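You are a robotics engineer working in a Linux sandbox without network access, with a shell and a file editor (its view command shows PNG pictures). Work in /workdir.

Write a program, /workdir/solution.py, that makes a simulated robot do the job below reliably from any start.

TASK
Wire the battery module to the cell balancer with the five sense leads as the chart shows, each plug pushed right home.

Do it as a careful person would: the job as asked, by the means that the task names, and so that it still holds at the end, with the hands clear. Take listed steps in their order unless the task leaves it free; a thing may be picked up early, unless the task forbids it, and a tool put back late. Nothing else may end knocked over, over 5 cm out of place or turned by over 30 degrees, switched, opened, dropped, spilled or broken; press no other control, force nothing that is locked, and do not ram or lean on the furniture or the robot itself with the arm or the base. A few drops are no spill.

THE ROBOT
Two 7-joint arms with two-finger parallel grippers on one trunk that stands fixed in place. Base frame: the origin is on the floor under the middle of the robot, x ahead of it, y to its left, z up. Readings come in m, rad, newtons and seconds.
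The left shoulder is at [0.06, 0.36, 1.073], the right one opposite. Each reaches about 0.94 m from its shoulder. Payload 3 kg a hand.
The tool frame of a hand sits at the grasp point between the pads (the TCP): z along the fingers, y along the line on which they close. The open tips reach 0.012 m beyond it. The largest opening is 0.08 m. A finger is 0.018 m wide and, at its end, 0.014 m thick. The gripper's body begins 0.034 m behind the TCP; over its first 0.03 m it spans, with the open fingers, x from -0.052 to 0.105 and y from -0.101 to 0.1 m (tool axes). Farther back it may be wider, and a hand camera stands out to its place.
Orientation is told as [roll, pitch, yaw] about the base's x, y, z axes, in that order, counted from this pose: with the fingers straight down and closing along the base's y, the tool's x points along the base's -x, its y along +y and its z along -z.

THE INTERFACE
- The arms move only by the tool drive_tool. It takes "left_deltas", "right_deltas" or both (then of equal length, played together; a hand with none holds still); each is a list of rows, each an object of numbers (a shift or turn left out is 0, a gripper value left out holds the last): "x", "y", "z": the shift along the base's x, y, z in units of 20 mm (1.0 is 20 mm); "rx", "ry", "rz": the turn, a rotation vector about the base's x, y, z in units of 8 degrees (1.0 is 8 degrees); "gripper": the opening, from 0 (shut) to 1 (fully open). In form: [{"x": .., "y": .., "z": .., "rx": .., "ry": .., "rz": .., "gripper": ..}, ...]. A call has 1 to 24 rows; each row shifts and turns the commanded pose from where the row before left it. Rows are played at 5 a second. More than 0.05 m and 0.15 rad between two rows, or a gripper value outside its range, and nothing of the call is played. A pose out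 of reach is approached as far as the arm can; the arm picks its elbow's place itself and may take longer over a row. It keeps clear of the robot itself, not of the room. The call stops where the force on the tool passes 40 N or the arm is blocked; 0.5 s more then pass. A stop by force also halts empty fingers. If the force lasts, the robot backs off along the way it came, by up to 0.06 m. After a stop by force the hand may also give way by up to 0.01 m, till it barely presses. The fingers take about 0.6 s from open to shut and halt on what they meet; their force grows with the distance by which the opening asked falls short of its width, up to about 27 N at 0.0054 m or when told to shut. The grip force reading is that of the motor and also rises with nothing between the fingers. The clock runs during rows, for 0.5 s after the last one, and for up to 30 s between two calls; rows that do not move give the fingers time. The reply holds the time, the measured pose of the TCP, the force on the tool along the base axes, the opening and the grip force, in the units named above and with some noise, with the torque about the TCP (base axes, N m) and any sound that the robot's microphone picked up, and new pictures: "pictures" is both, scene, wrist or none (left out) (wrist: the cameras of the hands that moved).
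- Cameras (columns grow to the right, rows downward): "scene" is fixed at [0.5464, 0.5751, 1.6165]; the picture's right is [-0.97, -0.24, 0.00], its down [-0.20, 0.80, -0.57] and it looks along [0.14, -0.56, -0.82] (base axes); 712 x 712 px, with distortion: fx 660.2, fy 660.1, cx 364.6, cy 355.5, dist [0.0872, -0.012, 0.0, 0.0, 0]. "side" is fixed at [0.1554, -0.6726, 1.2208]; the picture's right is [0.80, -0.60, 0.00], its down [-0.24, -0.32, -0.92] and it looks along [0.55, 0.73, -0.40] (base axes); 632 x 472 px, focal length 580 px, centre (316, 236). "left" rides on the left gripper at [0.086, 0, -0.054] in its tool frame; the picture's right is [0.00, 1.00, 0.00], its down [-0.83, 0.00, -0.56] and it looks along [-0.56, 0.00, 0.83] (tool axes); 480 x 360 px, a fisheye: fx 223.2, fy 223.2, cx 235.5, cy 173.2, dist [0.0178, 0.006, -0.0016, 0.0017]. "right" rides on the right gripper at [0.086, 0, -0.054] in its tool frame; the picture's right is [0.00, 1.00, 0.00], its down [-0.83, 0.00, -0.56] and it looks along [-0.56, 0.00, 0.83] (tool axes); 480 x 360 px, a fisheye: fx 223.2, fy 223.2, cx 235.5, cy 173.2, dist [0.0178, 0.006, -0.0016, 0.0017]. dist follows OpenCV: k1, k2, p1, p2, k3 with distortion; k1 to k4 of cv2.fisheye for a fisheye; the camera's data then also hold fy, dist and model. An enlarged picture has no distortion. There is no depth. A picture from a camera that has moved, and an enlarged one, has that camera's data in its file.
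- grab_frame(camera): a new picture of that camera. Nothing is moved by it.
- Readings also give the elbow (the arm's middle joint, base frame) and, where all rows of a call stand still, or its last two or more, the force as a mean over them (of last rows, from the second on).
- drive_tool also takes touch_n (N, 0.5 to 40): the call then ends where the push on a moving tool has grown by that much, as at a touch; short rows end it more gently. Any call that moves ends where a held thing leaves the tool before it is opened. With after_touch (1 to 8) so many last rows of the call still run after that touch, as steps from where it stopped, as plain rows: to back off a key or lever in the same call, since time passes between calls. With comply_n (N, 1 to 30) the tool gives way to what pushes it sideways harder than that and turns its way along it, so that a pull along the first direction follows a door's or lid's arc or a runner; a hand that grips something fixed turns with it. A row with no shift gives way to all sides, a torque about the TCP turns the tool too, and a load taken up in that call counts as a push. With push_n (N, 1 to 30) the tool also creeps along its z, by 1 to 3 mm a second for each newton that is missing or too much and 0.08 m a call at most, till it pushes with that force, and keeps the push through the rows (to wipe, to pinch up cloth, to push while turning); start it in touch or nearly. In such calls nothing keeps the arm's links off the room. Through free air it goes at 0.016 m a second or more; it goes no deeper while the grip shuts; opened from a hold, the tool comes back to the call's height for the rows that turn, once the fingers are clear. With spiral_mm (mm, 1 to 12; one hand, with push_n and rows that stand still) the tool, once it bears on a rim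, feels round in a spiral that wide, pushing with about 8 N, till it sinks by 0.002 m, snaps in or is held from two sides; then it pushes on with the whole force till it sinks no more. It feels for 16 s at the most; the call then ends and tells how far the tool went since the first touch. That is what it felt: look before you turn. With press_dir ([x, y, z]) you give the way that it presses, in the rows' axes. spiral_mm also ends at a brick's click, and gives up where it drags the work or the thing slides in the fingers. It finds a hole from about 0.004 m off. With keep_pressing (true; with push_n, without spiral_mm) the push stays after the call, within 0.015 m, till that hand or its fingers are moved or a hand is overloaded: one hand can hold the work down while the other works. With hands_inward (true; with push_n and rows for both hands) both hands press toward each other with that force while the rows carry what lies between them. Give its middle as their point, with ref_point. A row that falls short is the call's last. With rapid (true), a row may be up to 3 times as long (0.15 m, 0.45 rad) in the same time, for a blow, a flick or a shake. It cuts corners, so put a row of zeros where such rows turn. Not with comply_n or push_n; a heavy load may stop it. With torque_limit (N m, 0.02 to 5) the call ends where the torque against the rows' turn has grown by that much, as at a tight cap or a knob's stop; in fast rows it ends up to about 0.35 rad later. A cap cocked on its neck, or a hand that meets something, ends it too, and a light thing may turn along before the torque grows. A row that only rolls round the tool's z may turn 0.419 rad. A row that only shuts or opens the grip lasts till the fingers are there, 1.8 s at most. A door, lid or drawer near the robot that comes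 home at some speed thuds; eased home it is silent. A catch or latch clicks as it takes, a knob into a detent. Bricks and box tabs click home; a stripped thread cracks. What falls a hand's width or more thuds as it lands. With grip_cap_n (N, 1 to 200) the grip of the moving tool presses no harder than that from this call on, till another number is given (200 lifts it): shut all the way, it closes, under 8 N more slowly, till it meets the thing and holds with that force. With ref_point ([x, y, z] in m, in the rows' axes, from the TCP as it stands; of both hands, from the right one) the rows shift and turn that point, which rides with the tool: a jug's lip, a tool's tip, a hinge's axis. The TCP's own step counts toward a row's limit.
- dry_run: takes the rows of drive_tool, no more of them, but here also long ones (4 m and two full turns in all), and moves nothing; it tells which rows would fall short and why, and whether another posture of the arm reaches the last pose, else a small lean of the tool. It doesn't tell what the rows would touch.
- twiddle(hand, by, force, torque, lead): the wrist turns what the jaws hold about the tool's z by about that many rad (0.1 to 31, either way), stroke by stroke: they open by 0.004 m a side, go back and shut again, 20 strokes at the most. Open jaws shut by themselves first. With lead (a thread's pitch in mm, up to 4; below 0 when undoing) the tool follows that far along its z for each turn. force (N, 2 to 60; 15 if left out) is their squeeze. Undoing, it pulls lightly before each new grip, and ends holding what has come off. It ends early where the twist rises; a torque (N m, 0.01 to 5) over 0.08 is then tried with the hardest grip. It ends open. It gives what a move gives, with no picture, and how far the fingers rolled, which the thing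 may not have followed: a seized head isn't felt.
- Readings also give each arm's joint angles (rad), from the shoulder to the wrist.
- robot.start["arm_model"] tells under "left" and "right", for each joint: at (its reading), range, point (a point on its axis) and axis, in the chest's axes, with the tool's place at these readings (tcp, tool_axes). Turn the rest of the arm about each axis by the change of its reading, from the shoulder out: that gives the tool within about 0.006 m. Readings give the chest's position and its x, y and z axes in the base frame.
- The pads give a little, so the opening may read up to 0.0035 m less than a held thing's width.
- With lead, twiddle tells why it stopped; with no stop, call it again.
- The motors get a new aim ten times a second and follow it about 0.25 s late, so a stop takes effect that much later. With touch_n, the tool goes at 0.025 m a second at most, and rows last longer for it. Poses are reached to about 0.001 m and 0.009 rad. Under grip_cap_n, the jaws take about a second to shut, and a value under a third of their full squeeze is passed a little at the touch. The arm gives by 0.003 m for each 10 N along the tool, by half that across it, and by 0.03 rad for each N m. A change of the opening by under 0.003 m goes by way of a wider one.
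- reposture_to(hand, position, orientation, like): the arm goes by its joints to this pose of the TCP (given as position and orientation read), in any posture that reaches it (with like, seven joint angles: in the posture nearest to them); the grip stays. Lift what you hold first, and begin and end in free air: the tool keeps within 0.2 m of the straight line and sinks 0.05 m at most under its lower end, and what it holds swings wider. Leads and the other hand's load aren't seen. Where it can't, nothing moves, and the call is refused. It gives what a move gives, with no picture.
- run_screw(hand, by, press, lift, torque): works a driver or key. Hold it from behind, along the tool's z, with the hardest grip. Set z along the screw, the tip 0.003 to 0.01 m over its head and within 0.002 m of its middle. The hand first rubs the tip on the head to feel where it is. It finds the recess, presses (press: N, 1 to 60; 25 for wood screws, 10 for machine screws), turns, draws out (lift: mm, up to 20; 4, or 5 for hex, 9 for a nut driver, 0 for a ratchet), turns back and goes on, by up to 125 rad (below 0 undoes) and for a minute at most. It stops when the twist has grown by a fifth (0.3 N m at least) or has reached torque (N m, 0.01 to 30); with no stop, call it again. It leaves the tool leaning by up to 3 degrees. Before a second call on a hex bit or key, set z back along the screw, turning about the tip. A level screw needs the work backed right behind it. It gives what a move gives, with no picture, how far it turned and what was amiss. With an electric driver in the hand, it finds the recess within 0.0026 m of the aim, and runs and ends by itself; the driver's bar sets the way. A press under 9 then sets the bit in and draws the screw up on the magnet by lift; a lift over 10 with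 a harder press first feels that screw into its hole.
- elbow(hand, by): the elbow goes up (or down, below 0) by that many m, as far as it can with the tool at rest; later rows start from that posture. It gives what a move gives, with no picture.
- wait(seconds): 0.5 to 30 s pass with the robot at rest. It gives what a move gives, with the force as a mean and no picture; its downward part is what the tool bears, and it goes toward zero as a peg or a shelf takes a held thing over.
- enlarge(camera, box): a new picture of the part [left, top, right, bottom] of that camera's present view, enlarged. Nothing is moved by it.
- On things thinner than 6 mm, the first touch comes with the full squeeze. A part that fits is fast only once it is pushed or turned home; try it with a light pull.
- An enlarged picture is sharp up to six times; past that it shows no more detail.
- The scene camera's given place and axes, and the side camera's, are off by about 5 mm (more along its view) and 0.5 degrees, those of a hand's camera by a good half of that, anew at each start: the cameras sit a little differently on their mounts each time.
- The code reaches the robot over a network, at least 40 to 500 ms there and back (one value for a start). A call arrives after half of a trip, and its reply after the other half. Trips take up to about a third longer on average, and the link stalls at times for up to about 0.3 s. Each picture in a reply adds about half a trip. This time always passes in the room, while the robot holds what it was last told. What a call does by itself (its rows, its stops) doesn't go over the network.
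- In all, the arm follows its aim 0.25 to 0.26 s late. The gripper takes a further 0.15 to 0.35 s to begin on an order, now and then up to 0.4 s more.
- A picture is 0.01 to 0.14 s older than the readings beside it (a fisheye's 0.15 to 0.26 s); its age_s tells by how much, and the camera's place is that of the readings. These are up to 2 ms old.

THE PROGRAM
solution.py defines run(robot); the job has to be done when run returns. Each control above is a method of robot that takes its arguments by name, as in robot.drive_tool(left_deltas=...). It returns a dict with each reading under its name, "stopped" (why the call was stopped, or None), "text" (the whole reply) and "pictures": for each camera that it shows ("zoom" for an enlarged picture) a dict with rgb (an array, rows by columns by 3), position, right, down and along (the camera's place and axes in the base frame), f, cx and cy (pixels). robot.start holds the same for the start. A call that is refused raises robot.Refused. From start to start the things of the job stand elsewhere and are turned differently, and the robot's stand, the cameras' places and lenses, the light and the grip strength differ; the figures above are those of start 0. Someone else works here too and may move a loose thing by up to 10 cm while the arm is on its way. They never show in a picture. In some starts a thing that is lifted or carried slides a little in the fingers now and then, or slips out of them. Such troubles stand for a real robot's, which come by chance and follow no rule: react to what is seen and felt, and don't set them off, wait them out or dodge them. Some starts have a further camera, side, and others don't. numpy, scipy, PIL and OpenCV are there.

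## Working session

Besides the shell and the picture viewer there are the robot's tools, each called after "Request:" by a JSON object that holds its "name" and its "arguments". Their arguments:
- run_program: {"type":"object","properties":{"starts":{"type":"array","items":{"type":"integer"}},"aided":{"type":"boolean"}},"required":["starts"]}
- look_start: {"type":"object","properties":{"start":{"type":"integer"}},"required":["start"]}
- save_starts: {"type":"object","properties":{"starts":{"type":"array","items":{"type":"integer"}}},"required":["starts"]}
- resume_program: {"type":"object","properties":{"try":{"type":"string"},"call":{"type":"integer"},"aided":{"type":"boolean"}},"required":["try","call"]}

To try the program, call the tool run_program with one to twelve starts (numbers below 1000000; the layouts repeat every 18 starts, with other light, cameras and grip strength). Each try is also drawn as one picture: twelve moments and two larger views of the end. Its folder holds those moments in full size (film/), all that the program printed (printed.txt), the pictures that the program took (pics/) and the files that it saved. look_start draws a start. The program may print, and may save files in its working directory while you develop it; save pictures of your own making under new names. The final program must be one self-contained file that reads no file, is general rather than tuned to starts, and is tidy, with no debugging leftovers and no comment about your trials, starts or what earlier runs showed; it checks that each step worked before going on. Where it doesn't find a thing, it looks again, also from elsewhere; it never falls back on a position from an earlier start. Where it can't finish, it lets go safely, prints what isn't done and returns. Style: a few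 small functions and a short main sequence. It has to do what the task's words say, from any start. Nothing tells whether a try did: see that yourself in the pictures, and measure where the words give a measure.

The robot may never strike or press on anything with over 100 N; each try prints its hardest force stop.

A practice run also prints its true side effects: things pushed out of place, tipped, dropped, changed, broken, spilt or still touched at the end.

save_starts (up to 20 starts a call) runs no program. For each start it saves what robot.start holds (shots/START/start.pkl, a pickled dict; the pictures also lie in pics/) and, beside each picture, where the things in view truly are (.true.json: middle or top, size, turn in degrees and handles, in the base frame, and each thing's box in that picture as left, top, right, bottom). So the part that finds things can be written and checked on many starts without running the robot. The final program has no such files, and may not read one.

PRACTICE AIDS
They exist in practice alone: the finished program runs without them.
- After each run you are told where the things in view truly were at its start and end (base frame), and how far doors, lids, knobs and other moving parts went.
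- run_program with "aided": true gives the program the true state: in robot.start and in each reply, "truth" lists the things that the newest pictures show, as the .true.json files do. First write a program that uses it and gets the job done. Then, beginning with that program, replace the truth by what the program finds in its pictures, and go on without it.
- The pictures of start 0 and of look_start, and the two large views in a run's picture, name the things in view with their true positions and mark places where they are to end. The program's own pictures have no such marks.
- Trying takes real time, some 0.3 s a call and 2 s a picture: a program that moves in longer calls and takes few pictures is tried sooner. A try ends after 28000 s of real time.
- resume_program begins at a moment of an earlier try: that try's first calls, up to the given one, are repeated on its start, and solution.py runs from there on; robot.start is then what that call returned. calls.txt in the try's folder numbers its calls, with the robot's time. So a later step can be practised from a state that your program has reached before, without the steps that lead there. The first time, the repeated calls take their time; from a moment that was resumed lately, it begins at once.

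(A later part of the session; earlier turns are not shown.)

```bash
cd /workdir && cat src/e_act.py
```

```text
# ---------------------------------------------------------------- moving about

def raised(place, by):
    return place + [0, 0, by, 0, 0]


def travel(rig, bench, hand, goal, first=(), **options):
    """Go to a place over the leads, if need be by the lane before the devices; the other hand makes room."""
    lane, height = bench.front - 0.13, bench.top(hand) + 0.1
    start, end = np.array(first[-1] if first else rig.place(hand)), np.array(goal)
    start[2], end[2] = max(start[2], height), max(end[2], height)
    route = [start, end]
    if min(clearance(at, OPENING, bench.solids()) for at in np.linspace(start, end, 12)[1:-1]) < 0.012:
        route[1:1] = [np.r_[min(at[0], lane), at[1:]] for at in route]
    aside = rig.place(OTHER[hand])
    if SIDE[hand] * (goal[1] - aside[1]) < 0.3:
        rig.go(OTHER[hand], [min(aside[0], lane - 0.05), goal[1] - SIDE[hand] * 0.36, *aside[2:]])
    rig.go(hand, *first, *route, goal, **options)


def lookout(bench, hand, view=LOOKOUTS[0]):
    back, out, up, yaw, tilt = view
    return np.array([*bench.panel(SERVES[hand]).centre + [-back, SIDE[hand] * out, up], SIDE[hand] * yaw, tilt])


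def survey(rig, bench):
    """Both hands look over their halves of the bench for loose plugs; from elsewhere too, if one is missing."""
    bench.views, sightings = [], []
    for view in LOOKOUTS:
        for hand in HANDS:
            if np.linalg.norm(rig.place(hand)[:3] - lookout(bench, hand, view)[:3]) > 0.01:
                travel(rig, bench, hand, lookout(bench, hand, view), rest=1)
        for hand in HANDS:
            pic = coloured(rig.look(hand))
            middle = np.array([bench.front - 0.06, pic['position'][1], bench.top(hand)])
            sightings += [(np.linalg.norm(plug.centre - pic['position']), plug)
                          for plug in find_plugs(pic, middle, (0.44, 0.7), bench.solids())]
            bench.views.append(pic)
        bench.loose = []
        for _, plug in sorted(sightings, key=lambda sighting: sighting[0]):
            if all(other.colour != plug.colour or np.linalg.norm(other.centre - plug.centre) > 0.03
                   for other in bench.loose):
                bench.loose.append(plug)
        bench.ends = open_ends(bench)
        if sum(plug.mismatch < 0.22 for plug in bench.ends.values()) + len(bench.home) == 10:
            return


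# ---------------------------------------------------------------- measuring the devices

def measure_panel(rig, bench, devices):
    """Each hand named views its device from three sides, which also tells how its camera is mounted."""
    pics = {hand: [] for hand in devices}
    for back, out, up, yaw, tilt in (0.1, 0.07, 0.095, -35, 18), (0.1, -0.035, 0.095, 25, 18), (0.09, 0.03, 0.19, 0, -3):
        rig.move({hand: [[*bench.panel(device).centre + [-back, SIDE[hand] * out, up], SIDE[hand] * yaw, tilt]]
                  for hand, device in devices.items()}, rest=2)
        for hand, device in devices.items():
            rig.error[hand] = np.zeros(6)
            pics[hand].append(rig.look(hand, bench.panel(device).sockets, 0.025))
    for hand, device in devices.items():
        bench.panels[hand, device], rig.error[hand], mismatch = fit_panel(pics[hand], device, bench.panel(device))
        NOTE(hand, device, bench.panels[hand, device], rig.error[hand] * 1e3, mismatch)


def locate_devices(rig, bench):
    for x, y in (0.59, 0.12), (0.55, 0.25), (0.55, -0.02):
        rig.move({hand: [[x, y + SIDE[hand] * 0.2, 0.93, 0, 10]] for hand in HANDS}, rest=1, opening=OPENING)
        bench.panels = {(hand, SERVES[hand]): find_panel(rig.look(hand), SERVES[hand]) for hand in HANDS}
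        if all(bench.panels.values()):
            break
    else:
        raise Trouble('the sockets were not found')
    measure_panel(rig, bench, SERVES)
    if not in_reach('right', socket_place(bench.panel('balancer'), 0, 0), 0.03):
        rig.go('right', lookout(bench, 'right') - [0, 0.2, 0, 0, 0])
        measure_panel(rig, bench, {'left': 'balancer'})


def look_at_chart(rig, bench):
    x, y, z = bench.panel('balancer').centre
    for aside, up in (-0.03, 0.3), (-0.15, 0.34), (0.06, 0.38):
        travel(rig, bench, 'right', np.array([x - 0.16, y + aside, z + up, 0, 35]), rest=1)
        bench.chart = read_chart(rig.look('right', [x + 0.26, y, z + 0.11], 0.3))
        if bench.chart:
            return
    raise Trouble('the chart could not be read')


# ---------------------------------------------------------------- handling plugs

def check_held(rig, hand, widest=0.036):
    if not rig.holds_plug(hand, widest):
        raise Trouble('the plug is not in the fingers as it should be')


def look_closely(rig, bench, plug, grasp):
    """The plug as it is seen from two sides."""
    hand, above = grasp.hand, raised(grasp.place, 0.08)
    across = min((heading(above[3] + turn) for turn in (90, -90)), key=lambda way: way[0])
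    pics = []
    for place in (above + [*0.06 * across + 0.03 * UP, 0, -8], above):
        travel(rig, bench, hand, place, opening=grasp.opening, rest=2)
        pics.append(coloured(rig.look(hand, plug.centre, 0.06)))
    seen = pin_down(pics, plug, bench.top(hand), bench.solids())
    CHECK(rig, seen, plug)
    if seen is None:
        raise Trouble('the plug is no longer where it was')
    return seen


def pick(rig, bench, socket, grasp, styles):
    """Take the plug meant for a socket and lift it. Returns the grasp as made."""
    hand, plug = grasp.hand, bench.ends[socket]
    seen = look_closely(rig, bench, plug, grasp)
    if seen.cover > 0.06 and not bench.failures[socket]:
        raise Trouble('a lead lies over the plug')
    bench.loose = [other for other in bench.loose if other is not plug]
    grasp = next(grasps(bench, seen, hand, [grasp.style, *styles]), None)
    if grasp is None:
        raise Trouble('there is no room for the hand at the plug')
    SPOIL(grasp)
    rig.go(hand, raised(grasp.place, 0.05), raised(grasp.place, 0.018), opening=grasp.opening, rest=1)
    rig.settle(hand, raised(grasp.place, 0.018))
    rig.move({hand: [grasp.place]}, touch_n=6)
    if rig.place(hand)[2] > grasp.place[2] + 0.004:
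        raise Trouble('something lies under the fingers')
    rig.grip(hand, 0)
    check_held(rig, hand)
    rig.go(hand, raised(grasp.place, 0.02), grasp.place + [*0.06 * UP - 0.012 * heading(seen.yaw), 0, 0])
    check_held(rig, hand)
    return grasp


def lay_down(rig, bench, hand, place):
    travel(rig, bench, hand, raised(place, 0.02))
    check_held(rig, hand)
    rig.move({hand: [raised(place, 0.0005)]}, touch_n=4)
    let_go(rig, hand)


def let_go(rig, hand):
    rig.grip(hand, np.clip(rig.width(hand) + 0.011, OPENING, 0.05))
    rig.move({hand: [raised(rig.place(hand), 0.05)]})


def put_down(rig, bench, hand):
    """Lower whatever the hand still holds, away from the devices, and let go."""
    if rig.holds_plug(hand, 0.036):
        x, y, z, yaw, tilt = rig.place(hand)
        x = min(x, bench.front - 0.13)
        rig.move({hand: [[x, y, z, yaw, tilt], [x, y, bench.top(hand) + grasp_height(tilt), yaw, tilt]]}, touch_n=5)
    let_go(rig, hand)


def shift(rig, bench, socket, grasp):
    """Move a plug to a spot where it can be taken for plugging."""
    grasp = pick(rig, bench, socket, grasp, CARRYING)
    lay_down(rig, bench, grasp.hand, free_spot(bench, socket, grasp, far_end(bench, socket)))


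def haul(rig, bench, socket, grasp):
    """Draw a hemmed-in plug away from the devices by the other end of its lead."""
    grasp = pick(rig, bench, socket, grasp, CARRYING)
    route, anchor = haul_route(bench, grasp, far_end(bench, socket))
    NOTE('haul', route, anchor)
    travel(rig, bench, grasp.hand, route[0])
    rig.go(grasp.hand, route[1], step=0.025)
    bench.loose = [other for other in bench.loose if other is not bench.ends.get(mate(socket))]
    lay_down(rig, bench, grasp.hand, free_spot(bench, socket, grasp, anchor))


def look_in_hand(rig, bench, hand, socket):
    """Tip the held plug toward the mat before its socket and see how it lies in the fingers."""
    panel = bench.panel(socket[0], hand)
    travel(rig, bench, hand, np.array([*panel.socket(socket[1]) + [-0.14, 0, 0.05], panel.yaw, -12]), rest=1)
    check_held(rig, hand, 0.0145)
    place = rig.place(hand)
    usual = usual_hold(place, 90 * (rig.width(hand) > 0.012))
    seen = held_plug(rig.look(hand, usual.centre, 0.04), usual)
    HELD(rig, hand, usual, seen)
    return place, seen


def press(rig, hand, panel, **options):
    """Push the held plug toward the panel. Tells whether it has snapped in."""
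    rig.drive({hand: [{}] * (2 if options else 8)}, push_n=18, press_dir=heading(panel.yaw).tolist(), **options)
    return any('snap' in line for line in rig.heard)


def insert(rig, hand, panel, number, hold):
    """Feel the pin into its socket and push it home; if it binds, let it straighten in a slack grip."""
    rig.go(hand, raised(socket_place(panel, number, 0.04, hold), 0.03), socket_place(panel, number, 0.028, hold), rest=1)
    check_held(rig, hand)
    rig.heard.clear()
    home = press(rig, hand, panel, spiral_mm=5)
    NOTE('depth', (rig.place(hand) - socket_place(panel, number, 0, hold)) * [1e3, 1e3, 1e3, 1, 1], home)
    gap = (socket_place(panel, number, 0, hold) - rig.place(hand))[:3] @ heading(panel.yaw)
    if not home and gap < 0.009:
        rig.grip(hand, 0, grip_cap_n=3)
        rig.move({hand: [socket_place(panel, number, gap - 0.001)]})
        rig.grip(hand, 0, grip_cap_n=200)
        home = press(rig, hand, panel, spiral_mm=2) or press(rig, hand, panel)
        NOTE('depth2', (rig.place(hand) - socket_place(panel, number, 0, hold)) * [1e3, 1e3, 1e3, 1, 1], home)
    if not home:
        rig.go(hand, rig.place(hand) - [*0.03 * heading(panel.yaw), 0, 0])
    return home


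def plug_in(rig, bench, socket, grasp):
    hand, (device, number) = grasp.hand, socket
    grasp = pick(rig, bench, socket, grasp, PLUGGING)
    for _ in range(2):
        if insert(rig, hand, bench.panel(device, hand), number, look_in_hand(rig, bench, hand, socket)):
            bench.home.add(socket)
            return let_go(rig, hand)
    lay_down(rig, bench, hand, free_spot(bench, socket, grasp, far_end(bench, socket)))
    raise Trouble('the plug did not go home')


def doubtful_plugs(rig, bench):
    """The sockets whose plugs, seen from above, stand out from the others or are not there."""
    doubts = []
    for hand, device in SERVES.items():
        panel, gaps = bench.panel(device), {}
        travel(rig, bench, hand, np.array([*panel.centre + [-0.09, 0, 0.14], SIDE[hand] * 90, 0]), rest=2)
        pic = coloured(rig.look(hand, panel.sockets - [0.02, 0, 0], 0.04))
        for number in sorted(n for d, n in bench.home if d == device):
            seated = Plug(bench.chart[number], panel.socket(number) - BODY[0] / 2 * heading(panel.yaw), panel.yaw)
            seen = best_fit([pic], [replace(seated, roll=roll) for roll in (0, 60, -60)],
                            [0.005, 0.001, 0.0002, 1, 1, 20], bench.devices, worst=0.42)
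            gaps[number] = (seated.centre - seen.centre) @ heading(panel.yaw) if seen else PIN
        NOTE('gaps', device, {n: round(float(g) * 1e3, 1) for n, g in gaps.items()})
        slope, usual = stats.siegelslopes(list(gaps.values()), list(gaps)) if len(gaps) == 5 else (0, 0)
        doubts += [(device, number) for number, gap in gaps.items() if gap > 0.0012 + min(usual + slope * number, 0.003)]
    return doubts


def press_again(rig, bench, socket):
    """Take hold of a plug in its socket and push it home once more."""
    device, number = socket
    hand = hands_for(bench, device, number)[0]
    panel = bench.panel(device, hand)
    place = socket_place(panel, number, 0.002)
    travel(rig, bench, hand, raised(place, 0.03), opening=OPENING + 0.002, rest=1)
    rig.move({hand: [place]}, touch_n=6)
    rig.grip(hand, 0)
    if rig.holds_plug(hand):
        press(rig, hand, panel)
    else:
        bench.home.discard(socket)
    let_go(rig, hand)


# ---------------------------------------------------------------- the job

def plugging_cost(bench, socket):
    """Plugs that lie between the devices or near them go first, before leads come to lie over them."""
    plug, side = bench.ends[socket], SIDE[SERVED_BY[socket[0]]]
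    at = bench.panel(socket[0]).socket(socket[1])
    others = [other for place, other in bench.ends.items() if place[0] == socket[0] and place != socket]
    ring = np.array([[0.024 * x, 0.014 * y, -0.005] for x, y, _ in map(heading, range(0, 360, 5))])
    touched = sum(bench.shows(plug.colour, other.at(ring)).max() > 0.7 for other in others)
    fenced = sum(side * (other.centre[1] - at[1]) < 0.03 for other in others)
    taut = max(0, np.linalg.norm(far_end(bench, socket) - at + [0.06, 0, 0]) - (LEAD - 0.08))
    return 5 * side * (plug.centre[1] - bench.middle) - 3 * plug.centre[0] + 0.6 * touched + fenced + 10 * taut


def next_step(bench):
    """What to do now, as (action, socket, grasp), or None. Hemmed-in plugs are freed first; covered ones,
    those that gave trouble and those whose other end is lost wait."""
    ends, steps = bench.ends, []
    direct = {socket: direct_grasp(bench, plug, socket) for socket, plug in ends.items()}
    carry = {socket: direct[socket] or any_grasp(bench, plug) for socket, plug in ends.items()}
    for socket, plug in ends.items():
        if not carry[socket] or bench.failures[socket] >= 4:
            continue
        wait = 4 * bench.failures[socket] + 10 * ramp(plug.cover, 0.02, 0.1)
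        wait += 10 * (mate(socket) not in ends and mate(socket) not in bench.home)
        if mate(socket) in ends and not carry[mate(socket)]:
            steps.append((wait + far_end(bench, socket)[0], haul, socket, carry[socket]))
        elif direct[socket]:
            steps.append((wait + 7 + plugging_cost(bench, socket), plug_in, socket, direct[socket]))
        else:
            steps.append((wait + plug.centre[0], shift, socket, carry[socket]))
    NOTE('ends', *(f'{s[0][0]}{s[1]}({1e3 * (bench.front - p.centre[0]):.0f},{1e3 * (p.centre[1] - bench.panel(s[0]).socket(s[1])[1]):.0f},{p.yaw:.0f}){direct[s].style[0] if direct[s] else "c" if carry[s] else "X"}{"" if p.cover < 0.02 else f"/{p.cover:.2f}"}' for s, p in ends.items()))
    return min(steps, key=lambda step: step[0])[1:] if steps else None


def wire_up(rig, bench):
    for _ in range(30):
        if len(bench.home) == 10:
            return
        survey(rig, bench)
        step = next_step(bench)
        if step is None:
            return
        action, socket, grasp = step
        NOTE('STEP', socket, action.__name__, grasp.hand, grasp.style)
        try:
            action(rig, bench, socket, grasp)
        except Trouble as trouble:
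            NOTE('TROUBLE', trouble)
            bench.failures[socket] += 1
            put_down(rig, bench, grasp.hand)


def check_and_mend(rig, bench):
    """Look at all plugs and see to those that are not right home. Returns the sockets still in doubt."""
    doubts = doubtful_plugs(rig, bench)
    for _ in range(2):
        if doubts:
            for socket in doubts:
                press_again(rig, bench, socket)
            wire_up(rig, bench)
            doubts = doubtful_plugs(rig, bench)
    return doubts


def stand_clear(rig):
    for hand in HANDS:
        let_go(rig, hand)
        rig.move({hand: [[0.55, *rig.place(hand)[1:3], 0, 0]]})


def run(robot):
    rig, bench, doubts = Rig(robot), Bench(), []
    try:
        locate_devices(rig, bench)
        look_at_chart(rig, bench)
        wire_up(rig, bench)
        doubts = check_and_mend(rig, bench)
    except (Trouble, robot.Refused) as trouble:
        print('Stopped:', trouble)
    stand_clear(rig)
    undone = [LABEL[device] + str(number) for device, number in product(SHAPES, range(5))
              if (device, number) not in bench.home or (device, number) in doubts]
    print('Not plugged right home: ' + ', '.join(undone) if undone else 'All five leads are plugged in.')
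    print(dict(bench.failures))
```

```bash
cd /workdir && cat src/c_plugs.py
```

```text
# ---------------------------------------------------------------- colours and the chart

def ramp(value, low, high):
    return np.clip((value - low) / (high - low), 0, 1).astype(np.float32)


def tints(rgb):
    """Redness and blueness against green, and brightness, all as logarithms."""
    r, g, b = np.moveaxis(np.log(rgb.astype(np.float32) + 6), -1, 0)
    return r - g, b - g, np.log(rgb.mean(-1, dtype=np.float32) + 6)


def colour_maps(pic):
    """For each lead colour, how much (0 to 1) each pixel has it, judged against the mat around it."""
    red, blue, light = tints(cv2.GaussianBlur(pic['rgb'], (0, 0), 0.6))
    mat = np.log(MAT[[0, 2]])
    for reach in (0.25, 0.12, 0.08):
        on_mat = (np.hypot(red - mat[0], blue - mat[1]) < reach) & (red + blue < -0.25)
        if on_mat.any():
            mat = np.median(red[on_mat]), np.median(blue[on_mat])
    usual = np.median(light[on_mat] if on_mat.any() else light)
    weight = (on_mat & (light > usual - 0.6)).astype(np.float32)
    total, count = (cv2.blur(layer, (91, 91)) for layer in ((light - usual) * weight, weight))
    red, blue, light = red - mat[0], blue - mat[1], light - usual - total / (count + 0.02)
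    plain = ramp(np.maximum(abs(red - blue), red - 0.15), 0.45, 0.25)
    grey = ramp(np.minimum(red, blue + 0.03), 0.05, 0.14)
    return {'black': np.maximum(ramp(light, -0.4, -0.85), grey * ramp(light, 0.2, 0)) * plain,
            'white': grey * ramp(light, -0.45, -0.25) * plain,
            'yellow': ramp(red - blue, 0.3, 0.85) * ramp(-blue, 0.05, 0.2) * ramp(red + blue, 0.6, 0.3),
            'blue': ramp(blue - red, 0.25, 0.65),
            'red': ramp(red, 0.33, 0.72) * ramp(red + blue, 0.3, 0.6),
            'mat': ramp(np.hypot(red, blue), 0.18, 0.1)}


def coloured(pic):
    """The picture with its colour maps, these kept to the bench: the floor is as grey as some plugs."""
    maps = colour_maps(pic)
    mat, bench = ndimage.binary_opening(maps['mat'] > 0.7, iterations=3), np.zeros_like(maps['mat'])
    if mat.any():
        cv2.fillConvexPoly(bench, cv2.convexHull(np.argwhere(mat.T)), 1)
    return {**pic, 'maps': {name: share * bench for name, share in maps.items()}, 'bench': bench}


def read_chart(pic, distance=0.5):
    """The colours of the chart's rows from the top down, or None. The yellow bar gives their shape."""
    maps, best = colour_maps(pic), (0.4, None)
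    plain = 1 - np.max([maps[colour] for colour in COLOURS[2:]], 0)
    blobs, count = ndimage.label(ndimage.binary_fill_holes(maps['yellow'] > 0.5))
    for blob in range(1, count + 1):
        v, u = np.nonzero(blobs == blob)
        if not 400 < len(u) < 20000:
            continue
        light = tints(pic['rgb'])[2]
        light -= np.median(light[v, u])
        maps.update(black=ramp(light, -0.4, -0.7) * plain, white=ramp(light, 0.05, 0.2) * plain)
        rays = np.column_stack([(u - pic['cx']) / pic['f'], (v - pic['cy']) / pic['f'], u * 0 + 1]) @ pic['axes'].T
        bar = pic['position'] + rays * distance / rays[:, :1]
        midline = abs(bar[:, 2] - np.polyval(np.polyfit(bar[:, 1], bar[:, 2], 1), bar[:, 1])) < 0.002
        for pitch in np.arange(0.02, 0.06, 0.001):
            rows = bar + np.arange(4, -5, -1)[:, None, None] * pitch * UP
            on_paper = ramp(np.median(sample(pic, light, rows[:, midline] - pitch / 2 * UP), 1), 0.05, 0.2)
            lettered = sample(pic, light, rows).std(1) > 0.08
            share = np.array([sample(pic, maps[colour], rows).mean(1) * on_paper * lettered for colour in COLOURS]).T
            for five in (share[first:first + 5] for first in range(5)):
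                if len(set(five.argmax(1))) == 5 and five.max(1).min() > best[0]:
                    best = (five.max(1).min(), [COLOURS[i] for i in five.argmax(1)])
    return best[1]


# ---------------------------------------------------------------- plugs

@dataclass
class Plug:
    """A plug's colour, the middle of its body, the way that its pin points, how much lies over it
    and how badly its outline fits the pictures."""
    colour: str
    centre: np.ndarray
    yaw: float
    rise: float = 0.0
    roll: float = 0.0
    cover: float = 0.0
    mismatch: float = 0.0

    def at(self, offset):
        return self.centre + np.asarray(offset) @ frame(self.yaw, self.rise).T

    @property
    def parts(self):
        """The cores of its body and of the sleeve behind it, without their rounded skin."""
        c, s, _ = heading(self.roll)
        return self.at(CUBE * (BODY - 2 * ROUND) @ [[1, 0, 0], [0, c, s], [0, -s, c]]), self.at(SLEEVE)


def in_sight(pic, points, solids):
    """Which points the camera sees against the bench, past the fingers or between them, clear of the solids."""
    right, down, along = np.moveaxis((points - pic['position']) @ pic['axes'], -1, 0)
    seen = (sample(pic, pic['bench'], points) > 0.99) & ((down < 0.25 * along) | (abs(right) < 0.03 * along))
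    for solid in solids:
        seen &= ~solid.hides(pic['position'], points)
    return seen


class Window:
    """What a picture shows of a plug's colour, on a plane through the plug that faces the camera."""
    GRID = np.mgrid[-45:46, -45:46].reshape(2, -1).T * 0.0008

    def __init__(self, pic, plug, solids):
        self.eye, ray = pic['position'], plug.centre - pic['position']
        self.depth = np.linalg.norm(ray)
        self.axes = frame(np.degrees(np.arctan2(ray[1], ray[0])), np.degrees(np.arcsin(ray[2] / self.depth)))
        self.blur = max(0.0007, 1.2 * self.depth / pic['f'])
        behind = self.eye + 1.5 * (ray + self.GRID @ self.axes[:, 1:].T)
        shares = {colour: sample(pic, pic['maps'][colour], behind) for colour in COLOURS}
        self.shown, self.seen = shares.pop(plug.colour), in_sight(pic, behind, solids)
        self.foreign = (np.max(list(shares.values()), 0) - self.shown).clip(0)
        self.weight = self.seen * (1 - np.max([shares.get(colour, 0 * self.shown) for colour in COLOURS[2:]], 0))

    def outside(self, plug, cells=slice(None)):
        """How far the cells lie outside the outlines of the plug's body and of its sleeve."""
        distances = []
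        for corners in plug.parts:
            seen = (corners - self.eye) @ self.axes
            seen = seen[:, 1:] * self.depth / seen[:, :1]
            hull = seen[cv2.convexHull(seen.astype(np.float32), returnPoints=False).ravel()]
            normals = (np.roll(hull, -1, 0) - hull) @ [[0, -1], [1, 0]]
            normals /= np.linalg.norm(normals, axis=1, keepdims=True) + 1e-12
            distances.append((normals @ self.GRID[cells].T - (hull * normals).sum(1)[:, None]).max(0))
        return np.array(distances) - ROUND

    def misses(self, plug, cells, swell):
        drawn = 0.5 - 0.5 * np.tanh((self.outside(plug, cells).min(0) - swell) / self.blur)
        return (drawn - self.shown[cells]) * self.weight[cells]


def fit_plug(pics, plug, spread, solids):
    """The plug moved, within a spread (along, across, up, yaw, rise, roll), till its outline fits."""
    def moved(v):
        v = v[:6] * spread
        return Plug(plug.colour, plug.at(v[:3]), wrap(plug.yaw + v[3]), plug.rise + v[4], plug.roll + v[5])

    def misses(v):
        return np.concatenate([w.misses(moved(v), cells, v[6] * 0.0002) for w, cells in zip(windows, near)] + [v])

    windows, v = [Window(pic, plug, solids) for pic in pics], np.zeros(7)
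    for band in (0.008, 0.004):
        near = [np.flatnonzero(window.outside(moved(v))[0] < band) for window in windows]
        fit = optimize.least_squares(misses, v, method='lm', max_nfev=70)
        v = fit.x
    found, counted = moved(v), sum(np.sum(w.weight[cells] ** 2) for w, cells in zip(windows, near))
    found.cover = min(np.average(w.foreign, weights=(w.outside(found).min(0) < -0.0005) + 1e-9) for w in windows)
    found.mismatch = np.sqrt((np.sum(fit.fun[:-7] ** 2) + 5) / (counted + 5))
    return found


def best_fit(pics, guesses, spread, solids, worst=0.3):
    """The best of the fits from several guesses, or None if none is good."""
    found = min((fit_plug(pics, guess, spread, solids) for guess in guesses), key=lambda plug: plug.mismatch)
    NOTE('fit', found)
    return found if found.mismatch < worst else None


def pin_down(pics, plug, top, solids):
    """The plug's whole pose from close pictures taken from two sides, or None if it is not there."""
    grid = np.mgrid[-0.04:0.04:0.002, -0.04:0.04:0.002, 0.007:0.05:0.003].reshape(3, 40, -1).T + [*plug.centre[:2], top]
    score = -8 * np.linalg.norm(grid - plug.centre, axis=-1)
    for pic in pics:
        width = 0.005 * pic['f'] / np.linalg.norm(plug.centre - pic['position'])
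        score += sample(pic, cv2.GaussianBlur(pic['maps'][plug.colour], (0, 0), width), grid)
    thickest = grid[np.unravel_index(score.argmax(), score.shape)]
    guesses = [plug] + [Plug(plug.colour, thickest, plug.yaw, 0, roll) for roll in (0, 60, -60)]
    return best_fit(pics, guesses, [0.008, 0.008, 0.004, 15, 6, 20], solids)


def held_plug(pic, usual):
    """The plug in the fingers, from where the mat shows above its nose and below its rear."""
    mat, steps = colour_maps(pic)['mat'], np.arange(-0.008, 0.016, 0.0002)

    def edge(x, y, way):
        line = usual.at([[x, y, way * (BODY[1 if usual.roll else 2] / 2 + step)] for step in steps])
        return steps[np.argmax(np.r_[sample(pic, mat, line)[:-1], 1] > 0.5)]

    nose, rear = edge(0.0145, 0, 1), -min(edge(-0.0145, y, -1) for y in (-0.004, 0.004))
    if max(abs(nose), abs(rear)) > 0.012:
        return usual
    return replace(usual, centre=usual.at([0, 0, (nose + rear) / 2]), rise=usual.rise + np.degrees((nose - rear) / 0.024))


def tail(pic, image, plug):
    """How plainly a sleeve and a lead leave the plug's rear (0 to 2)."""
    sleeve = plug.at(np.outer(np.linspace(-0.019, -0.026, 8), [1, 0, 0]))
    fan = sleeve[-1] + np.array([np.outer(np.linspace(0.004, 0.024, 12), -heading(plug.yaw + turn) - 0.1 * UP)
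                                 for turn in range(-48, 49, 6)])
    return sample(pic, image, sleeve).mean() + sample(pic, image, fan).mean(1).max()


def patches_like_plugs(footprint, step):
    """Cells of a view from above where a body-sized patch stands alone, each with its direction."""
    cells, scores = np.mgrid[-10:11, -10:11] * step, []
    for yaw in range(0, 180, 15):
        along, across = abs(np.tensordot(frame(yaw)[:2, :2].T, cells, 1))
        body, sides = (along < 0.013) & (across < 0.0045), (along < 0.013) & (abs(across - 0.012) < 0.002)
        scores.append(cv2.filter2D(footprint, -1, body / body.sum() - 1.2 * sides / sides.sum()))
    score, best = np.max(scores, 0), np.argmax(scores, 0)
    peaks = np.argwhere((score > 0.45) & (score == ndimage.maximum_filter(score, 13))).tolist()
    return [(i, j, 15 * best[i, j]) for i, j in sorted(peaks, key=lambda peak: -score[tuple(peak)])[:4]]


def find_plugs(pic, middle, size, solids, colours=COLOURS, step=0.002):
    """The plugs that lie on a patch of the bench."""
    xs, ys = (np.arange(-half, half, step) for half in np.divide(size, 2))
    grid = middle + np.stack(np.meshgrid(xs, ys, [0.0], indexing='ij'), -1)[:, :, 0]
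    maps, found = pic['maps'], []
    seen = in_sight(pic, grid + 0.007 * UP, solids)
    for colour in colours:
        image = maps[colour]
        footprint = np.minimum(*(sample(pic, image, grid + z * UP) for z in (0.002, 0.013))) * seen
        for i, j, yaw in patches_like_plugs(footprint, step):
            plug = Plug(colour, grid[i, j] + BODY[2] / 2 * UP, yaw)
            for _ in range(2):
                ways = [Plug(colour, plug.centre, plug.yaw + turn) for turn in (0, 180)]
                tails = [tail(pic, image, way) for way in ways]
                plug = fit_plug([pic], ways[np.argmax(tails)], [0.005, 0.005, 0.0003, 15, 1, 3], solids)
            if (plug.mismatch < 0.27 and min(tails) < min(1.4, max(tails) - 0.3)
                    and all(solid.distance(plug.centre) > 0.007 for solid in solids)):
                found.append(plug)
    plugs = []
    for plug in sorted(found, key=lambda plug: plug.mismatch):
        if all(np.linalg.norm(other.centre - plug.centre) > 0.011 for other in plugs):
            plugs.append(plug)
    return plugs
```

```bash
cd /workdir && cat src/b_sockets.py; cat mk.sh dev/devwrap.py dev/tail.py dev/lg.sh dev/rp.py dev/sv.py dev/t6.py dev/t21.py dev/t22.py dev/use.py; ls; ls tries 2>/dev/null | tail -20
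```

```text
# ---------------------------------------------------------------- sockets

@dataclass
class Panel:
    """A row of five sockets; number 0 is the leftmost. Its yaw points into the panel."""
    centre: np.ndarray
    yaw: float

    def socket(self, number):
        return self.centre + (2 - number) * PITCH * heading(self.yaw + 90)

    @property
    def sockets(self):
        return np.array([self.socket(number) for number in range(5)])


def ring_image(pic, device):
    """Brightness, signed so that the rings stand out: dark on the module, light on the balancer."""
    return (-1 if device == 'module' else 1) * np.log(pic['rgb'].astype(np.float32).mean(2) + 10)


def find_panel(pic, device, height=0.79, step=0.002):
    """The rough place of a row of five rings ahead of the camera, or None."""
    xs = pic['position'][0] + np.arange(0.12, 0.48, step)
    ys = pic['position'][1] + np.arange(-0.35, 0.35, step)
    grid = np.stack(np.meshgrid(xs, ys, [height], indexing='ij'), -1)[:, :, 0]
    image = ring_image(pic, device)
    spokes = [np.array([0, np.cos(a), np.sin(a)]) * RING for a in np.arange(8) * np.pi / 4]
    contrast = [sample(pic, image, grid + 0.6 * s) - sample(pic, image, grid + 1.5 * s) for s in spokes]
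    contrast = np.sort(contrast, 0)[:4].mean(0)
    best = (0.2, None)
    for yaw in range(-16, 17, 2):
        five = np.array([ndimage.shift(contrast, heading(yaw + 90)[:2] * k * PITCH / step, order=1)
                         for k in range(-2, 3)])
        score = (five.min(0) + five.mean(0)) / 2
        i, j = np.unravel_index(score.argmax(), score.shape)
        if score[i, j] > best[0]:
            best = (score[i, j], Panel(grid[i, j], yaw))
    return best[1]


def ring_pixels(pic, device, panel, step=0.00012):
    """The pixels of the five rings' middles, each sought near where the panel puts it."""
    span, inner = np.arange(-170, 171) * step, np.arange(-92, 93) * step
    radius = np.hypot(*np.meshgrid(inner, inner)) - RING
    template = (-radius * np.exp(-(radius / 0.0008) ** 2 / 2)).astype(np.float32)
    across, image, found = heading(panel.yaw + 90), ring_image(pic, device), []
    for socket in panel.sockets:
        grid = socket + span[:, None, None] * UP + span[None, :, None] * across
        match = cv2.matchTemplate(sample(pic, image, grid), template, cv2.TM_CCOEFF)
        found.append(grid[92:-92, 92:-92][np.unravel_index(match.argmax(), match.shape)])
    return project(pic, np.array(found))


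def fit_panel(pics, device, panel):
    """The panel and the camera's mounting error that explain all views, and what is left over (pixels)."""
    def misses(v):
        sockets = Panel(v[:3], v[3]).sockets
        return np.ravel([project(remounted(pic, v[4:]), sockets) - uv for pic, uv in zip(pics, seen)])

    v = np.r_[panel.centre, panel.yaw, np.zeros(6)]
    for _ in range(2):
        seen = [ring_pixels(remounted(pic, v[4:]), device, Panel(v[:3], v[3])) for pic in pics]
        v = optimize.least_squares(lambda v: np.r_[misses(v) / 0.4, v[4:7] / 0.004, v[7:] / 0.008], v,
                                   loss='soft_l1', x_scale=[1e-3] * 3 + [1] + [1e-3] * 6).x
    return Panel(v[:3], v[3]), v[4:], np.median(abs(misses(v)))


#!/bin/bash
cd /workdir; cat src/*.py dev/devwrap.py dev/tail.py $1 > solution.py; python3 -c "import ast;ast.parse(open('solution.py').read())"

import pickle, time
class Spy:
    """Development only: logs every call and keeps the pictures."""
    def __init__(s, robot):
        s._r = robot; s.start = robot.start; s.Refused = robot.Refused; s.n = 0; s.tag = ''; s.truth = None; s.last = robot.start
        s.log = open('log.txt', 'w')
    def note(s, *a):
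        s.log.write(' '.join(str(x) for x in a) + '\n'); s.log.flush()
    def __getattr__(s, name):
        f = getattr(s._r, name)
        def call(**kw):
            r = f(**kw); s.n += 1
            if 'left_position' in r: s.last = r
            if r.get('pictures'): s.truth = r.get('truth')
            if r.get('pictures'):
                pickle.dump((r, s.last), open(f'p{s.n:03d}.pkl', 'wb')); s.note(s.n, name, kw.get('camera'), kw.get('box'))
            elif 'left_position' in r:
                hs = [h for h in HANDS if h + '_deltas' in kw] or HANDS
                extra = [l for l in r['text'].split('\n') if not l.startswith(('left', 'right', 'chest', 'time_s'))]
                for h in hs:
                    o = np.degrees(r[h + '_orientation']).round(1)
                    s.note(s.n, r['time_s'], name[:5], h[0], len(kw.get(h + '_deltas', [])), r[h + '_position'], o.tolist(), 'F', r[h + '_contact_force'], 'w', r[h + '_gripper_width'], 'q', np.round(r[h + '_joint angles'], 1).tolist(), *extra)
            else: s.note(s.n, name, r['text'].replace('\n', ' | '))
            return r
        return call
np.set_printoptions(precision=4, suppress=True, linewidth=200)
_run = run
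def NOTE(*a): SPY.note('#', *(f'{x.colour}{(x.centre*1e3).round(1)} y{x.yaw:.1f} p{x.rise:.1f} r{x.roll:.0f} c{x.cover:.2f} m{x.mismatch:.2f}' if isinstance(x, Plug) else x for x in a))
def PEEK(rig, hand, held=False):
    if held:
        p, axes = rig.pose(hand); rig.look(hand, p + axes @ [0, 0, 0.01], 0.035)
    else: rig.look(hand)
    t = SPY.truth
    if t: SPY.note('# truth', [(x['name'][:3], x['centre'], x['yaw'], x.get('tilt')) for x in t if 'plug' in x['name'] and (not held or np.linalg.norm(x['centre'] - rig.pose(hand)[0]) < 0.03)])
def CHECK(rig, seen, plug):
    NOTE('guess', plug)
    t = SPY.truth
    if t: SPY.note('# true', [(x['centre'], x['yaw'], x.get('tilt')) for x in t if 'plug' in x['name'] and plug.colour in x['name'] and np.linalg.norm(x['centre'] - plug.centre) < 0.1])
def SPOIL(grasp): pass
def HELD(rig, hand, usual, seen):
    t = [(x['centre'], x.get('tilt')) for x in SPY.truth or [] if 'plug' in x['name'] and np.linalg.norm(x['centre'] - usual.centre) < 0.03]
    NOTE('held', usual.colour, 'seen', seen and ((seen.centre - usual.centre) @ frame(usual.yaw, usual.rise) * 1e3).round(1), seen and round(seen.rise - usual.rise, 1),
         'true', [(((c - usual.at([0.002, 0, 0])) @ frame(usual.yaw, usual.rise) * 1e3).round(1), round(k - 90 - usual.rise, 1)) for c, k in t])
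def run(robot):
    global SPY
    SPY = Spy(robot)
    _run(SPY)
#!/bin/bash
# lg.sh run : the notes of a run, shortened
grep '^#' /workdir/runs/$1/log.txt | sed 's/^# //; s/np.float64//g; s/array//g; s/  */ /g' | grep -v '^guess\|Panel' | cut -c1-${2:-200}
"""replay of a run's surveys"""
from use import *
import re,ast
def load_run(run):
    d='/workdir/runs/'+run; L=open(d+'/log.txt').read().split('\n'); bench=Bench(); E={}
    for l in L:
        g=re.match(r'# (left|right) (\w+) Panel\(centre=array\(\[(.*?)\]\), yaw=(?:np.float64\()?(.*?)\)+ \[(.*?)\]',l)
        if g: bench.panels[g[1],g[2]]=Panel(np.array(g[3].split(','),float),float(g[4])); E[g[1]]=np.array(g[5].split(),float)/1e3
    bench.chart=list(COLOURS)
    ns=[int(l.split()[0]) for l,m in zip(L,L[1:]) if 'grab_frame left' in l and 'grab_frame right' in m][1:]
    return d,L,bench,E,ns
def survey_at(d,bench,E,n):
    rs=[pickle.load(open(f'{d}/p{k:03d}.pkl','rb'))[0] for k in (n,n+1)]
    T={}
    for r in rs:
        for t in r.get('truth') or []:
            if 'plug' in t['name']: T[t['name'].split()[0],tuple(t['centre'])]=t
    bench.home={(dv,k) for dv in SHAPES for k in range(5) if any(np.linalg.norm(np.array(c)-bench.panel(dv).socket(k))<0.022 for _,c in T)}
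    return [remounted(with_axes(r['pictures'][h]),E[h]) for r,h in zip(rs,HANDS)],T
def one(run):
    d,L,bench,E,ns=load_run(run); out=[]
    for n in ns:
        pics,T=survey_at(d,bench,E,n); seen=set(); line=[]
        for h,pic in zip(HANDS,pics):
            pic=coloured(pic)
            for p in find_plugs(pic,np.array([bench.front-0.06,pic['position'][1],bench.top(h)]),(0.44,0.7),bench.solids()):
                dd,k=min(((np.linalg.norm(np.array(k[1])[:2]-p.centre[:2]),k) for k in T if k[0]==p.colour),default=(1,None))
                if dd>0.02: line.append(f'FALSE {h[0]} {p.colour} {p.centre[:2]} m{p.mismatch:.2f}')
                else:
                    seen.add(k); out.append(p.mismatch)
        line+=[f'MISS {k[0]} {k[1]}' for k in T if k not in seen and k[1][2]<0.775 and not any(k2[0]==k[0] and np.linalg.norm(np.subtract(k2[1],k[1]))<0.004 for k2 in seen)]
        if line: print(run,n,' | '.join(line),flush=True)
    print(run,len(ns),'surveys; true mismatch',np.percentile(out,[50,90,97,100]),flush=True)
if __name__=='__main__':
    from multiprocessing import Pool
    cv2.setNumThreads(1)
    Pool(2).map(one,sys.argv[1:],1)
"""sv.py run out first last : surveys side by side, turned so that the robot is at the bottom"""
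import sys,pickle,re,cv2,numpy as np
sys.path.insert(0,'/workdir/dev')
from mont import mont
d='/workdir/runs/'+sys.argv[1]; L=open(d+'/log.txt').read().split('\n')
ns=[int(l.split()[0]) for l,m in zip(L,L[1:]) if 'grab_frame left' in l and 'grab_frame right' in m][1:]
ims=[]
for n in ns[int(sys.argv[2]):int(sys.argv[3])]:
    a=[list(pickle.load(open(f'{d}/p{k:03d}.pkl','rb'))[0]['pictures'].values())[0]['rgb'][20:240][::-1,::-1] for k in (n,n+1)]
    im=np.ascontiguousarray(np.hstack(a)); cv2.putText(im,str(n),(5,20),0,0.7,(255,255,0),2); ims.append(im)
mont(ims,2,'a.png'); print(ns)
from use import *
NOTE=print
YM=pickle.load(open('ym.pkl','rb'))
for n in range(18):
    ym=YM[n]; b=Bench(chart=list(COLOURS))
    b.panels={('left','module'):Panel(np.array([.773,ym,.79]),0),('right','balancer'):Panel(np.array([.773,ym-.3,.79]),0)}
    if not in_reach('right', socket_place(b.panel('balancer'), 0, 0), 0.03): b.panels['left','balancer']=b.panel('balancer')
    for (c,p),t in truth(n).items():
        L=p[1]>ym-0.1; yaw=wrap(t['yaw']-90) if L else wrap(t['yaw']+90)
        b.loose.append(Plug(c,np.array(p)-0.002*heading(yaw),yaw))
    t0=time.time(); e=open_ends(b); out=[]
    for s,p in e.items():
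        g=direct_grasp(b,p,s)
        if not g:
            g=any_grasp(b,p); out.append(f'{s[0][0]}{s[1]}[{773-p.centre[0]*1e3:.0f}]:{(g.hand[0],*g.style) if g else None}')
        elif g.hand!=SERVED_BY[s[0]]: out.append(f'{s[0][0]}{s[1]} by {g.hand}')
    print(n,round(ym,3),len(b.panels),*out,round(time.time()-t0,1))
from rp import *
d,L,bench,E,ns=load_run(sys.argv[1])
class R:
    def __init__(s,pics): s.pics=dict(zip(HANDS,pics))
    def place(s,h): return lookout(bench,h)
    def look(s,h): return s.pics[h]
import use
use.LOOKOUTS=use.LOOKOUTS[:1]
for k in sys.argv[2:]:
    pics,T=survey_at(d,bench,E,ns[int(k)]); survey(R(pics),bench); t0=time.time(); a,s,g=next_step(bench); print(a.__name__,s,g,time.time()-t0)
    print({s:round(float(plugging_cost(bench,s)),1) for s in bench.ends})
    t0=time.time(); print(free_spot(bench,s,g,far_end(bench,s)),time.time()-t0)
from rp import *
d,L,bench,E,ns=load_run(sys.argv[1]); ims=[]
for k in sys.argv[2:]:
    n=ns[int(k)]; pics,T=survey_at(d,bench,E,n)
    print(n,[k[1] for k in T if k[0]=='black'])
    for h,pic in zip(HANDS,pics):
        pic=coloured(pic); F=find_plugs(pic,np.array([bench.front-0.06,pic['position'][1],bench.top(h)]),(0.44,0.7),bench.solids(),['black'])
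        NOTE(h,*F)
        im=np.vstack([x[150:240,60:420][::-1,::-1] for x in (pic['rgb'],(np.dstack([pic['maps']['black']]*3)*255).astype(np.uint8))])
        ims.append(cv2.resize(im,None,fx=2,fy=2,interpolation=cv2.INTER_CUBIC))
mont(ims,2,'a.png')
import sys,glob,json,pickle,time,os
sys.path.insert(0,'/workdir/dev')
from mont import mont
for f in sorted(glob.glob('/workdir/src/*.py')): exec(compile(open(f).read(),f,'exec'))
np.set_printoptions(precision=3,suppress=True,linewidth=200)
def pic_of(f):
    r=pickle.load(open(f,'rb'))[0]; return with_axes(list(r['pictures'].values())[0])
def truth(n):
    T={}
    for f in glob.glob(f'/workdir/shots/{n%18}/pics/*.true.json'):
        for t in json.load(open(f))['things']:
            if 'plug' in t['name']: T[(t['name'].split()[0],tuple(t['centre']))]=t
    return T
def NOTE(*a): print(*(f'{x.colour}{(x.centre*1e3).round(1)} y{x.yaw:.1f} p{x.rise:.1f} r{x.roll:.0f} c{x.cover:.2f} m{x.mismatch:.2f}' if isinstance(x, Plug) else x for x in a))
dev
mk.sh
pics
runs
shots
solution.py
src
start0
view
```

View /workdir/start0/pics/000_scene.png

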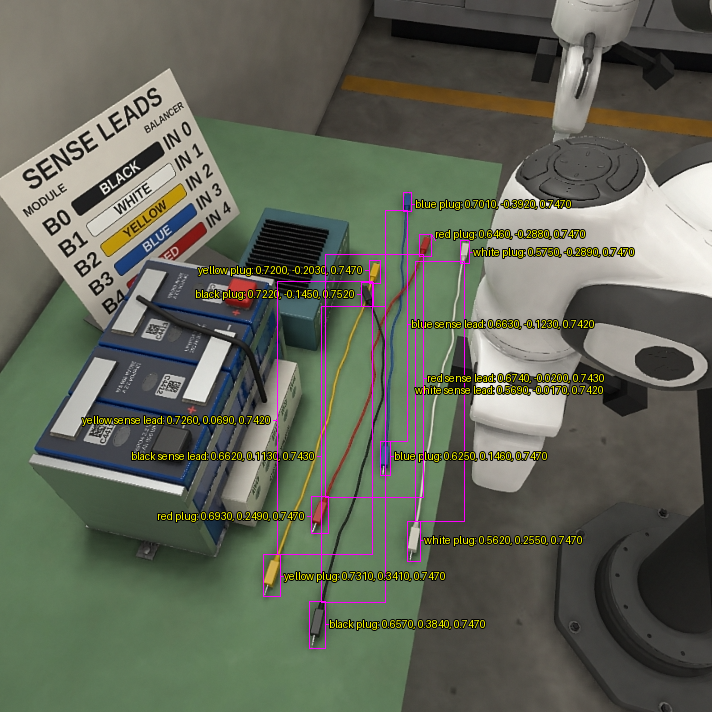

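```bash
cd /workdir/dev && python3 t6.py; ls ../runs | tr '\n' ' '
```

```text
0 0.175 2 b0[52]:None m2[42]:('l', 0, -42, 0.004) b2[53]:('r', -28, -42, 0.011) m4[80]:('l', 28, -42, 0.011) 0.5
1 0.375 3 m0[2]:('l', 0, -20, 0.011) b0 by left b1 by left m2[56]:('l', 15, -42, 0.011) b2[-3]:('r', 0, -32, 0.004) m4[65]:('l', 242, 18, 0.004) 0.3
2 0.375 3 b0 by left b1 by left m2[3]:('l', 0, -20, 0.004) b2[61]:('l', 118, 18, 0.004) m4[65]:('l', 28, -32, 0.004) 0.3
3 0.275 2 m0[89]:('l', 0, 0, 0.004) m2[33]:None b2[4]:('r', 0, -32, 0.004) m4[83]:('l', -52, 18, -0.004) 0.4
4 0.275 2 b0[26]:None m2[47]:('l', 0, -20, 0.004) b2[51]:('r', 118, 18, 0.004) m3[27]:None m4[74]:('l', 232, 18, 0.004) 0.5
5 0.225 2 b0[29]:None m2[33]:('l', 0, 0, 0.004) b2[48]:('r', 62, 26, -0.004) m4[93]:('l', 15, -42, 0.004) 0.3
6 0.325 3 m0[33]:None b0[51]:('r', 0, 18.0, -0.005) m2[64]:('l', 0, -20, 0.004) b2[60]:('r', 128, 18, 0.004) m4[78]:('l', -52, 18, -0.004) 0.3
7 0.375 3 b0 by left b1 by left m2[-3]:None b2[59]:('l', -28, -32, 0.004) m4[76]:('l', 232, 18, 0.004) 0.2
8 0.375 3 m0[19]:('l', 0, 0, 0.004) b0 by left b1 by left m2[-4]:None b2[46]:('r', -28, -42, 0.004) m4[76]:('l', 15, -20, 0.004) b4[85]:('r', 0, -20, 0.004) 0.3
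9 0.275 2 m2[64]:('l', 0, 0, 0.004) b2[51]:None m4[96]:('l', 15, -42, 0.004) 0.2
10 0.275 2 m2[32]:('l', 0, -20, 0.004) b2[47]:('r', 118, 18, 0.004) m4[23]:None 0.2
11 0.275 2 m2[35]:('l', 242, 26, 0.004) b2[16]:('r', 0, -32, 0.004) m4[79]:('l', 0, -42, 0.011) 0.2
12 0.325 3 b0 by left b2[32]:None b4[37]:('r', 0, 0, 0.004) 0.1
13 0.275 2 m2[2]:('l', 0, 0, 0.004) b2[23]:None m3[39]:None m4[19]:('l', 15, -42, 0.011) b4[60]:('r', 0, -42, 0.011) 0.3
14 0.225 2 m0[11]:('l', 15, -42, 0.004) m2[72]:('l', 0, -20, 0.004) b2[28]:None m4[86]:('l', 28, -42, 0.011) 0.2
15 0.275 2 m0[-9]:('l', 0, 0, 0.004) b0[32]:None m2[47]:('l', 28, -42, 0.011) b2[54]:('r', 0, -20, 0.004) m4[75]:('l', 242, 18, 0.004) 0.3
16 0.175 2 b2[58]:('r', 118, 18, 0.004) m4[64]:('l', 28, -32, 0.004) 0.2
17 0.375 3 b0 by left b1 by left m2[67]:('l', 0, -20, 0.004) b2[51]:('l', 128, 18, 0.004) m3[104]:('l', 232, 18, 0.004) m4[124]:('l', 208, 18, 0.011) b4[2]:('r', 0, -20, 0.004) 0.3
002_start0 003_start0 004_start0 005_start0 006_start18 006_start19 006_start20 006_start21 006_start22 006_start23 006_start24 006_start25 006_start26 007_start0 008_start27 008_start28 008_start29 008_start30 009_start31 009_start32 009_start33 009_start34 009_start35 009_start36 009_start37 009_start38 009_start39 010_start45 010_start52 011_start48 011_start52 012_start55 012_start57 013_start54 013_start58 013_start61 013_start62 013_start67 013_start71 014_start72 014_start74 014_start75 014_start76 014_start77 014_start78 014_start80 014_start81 014_start82 014_start83 
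```

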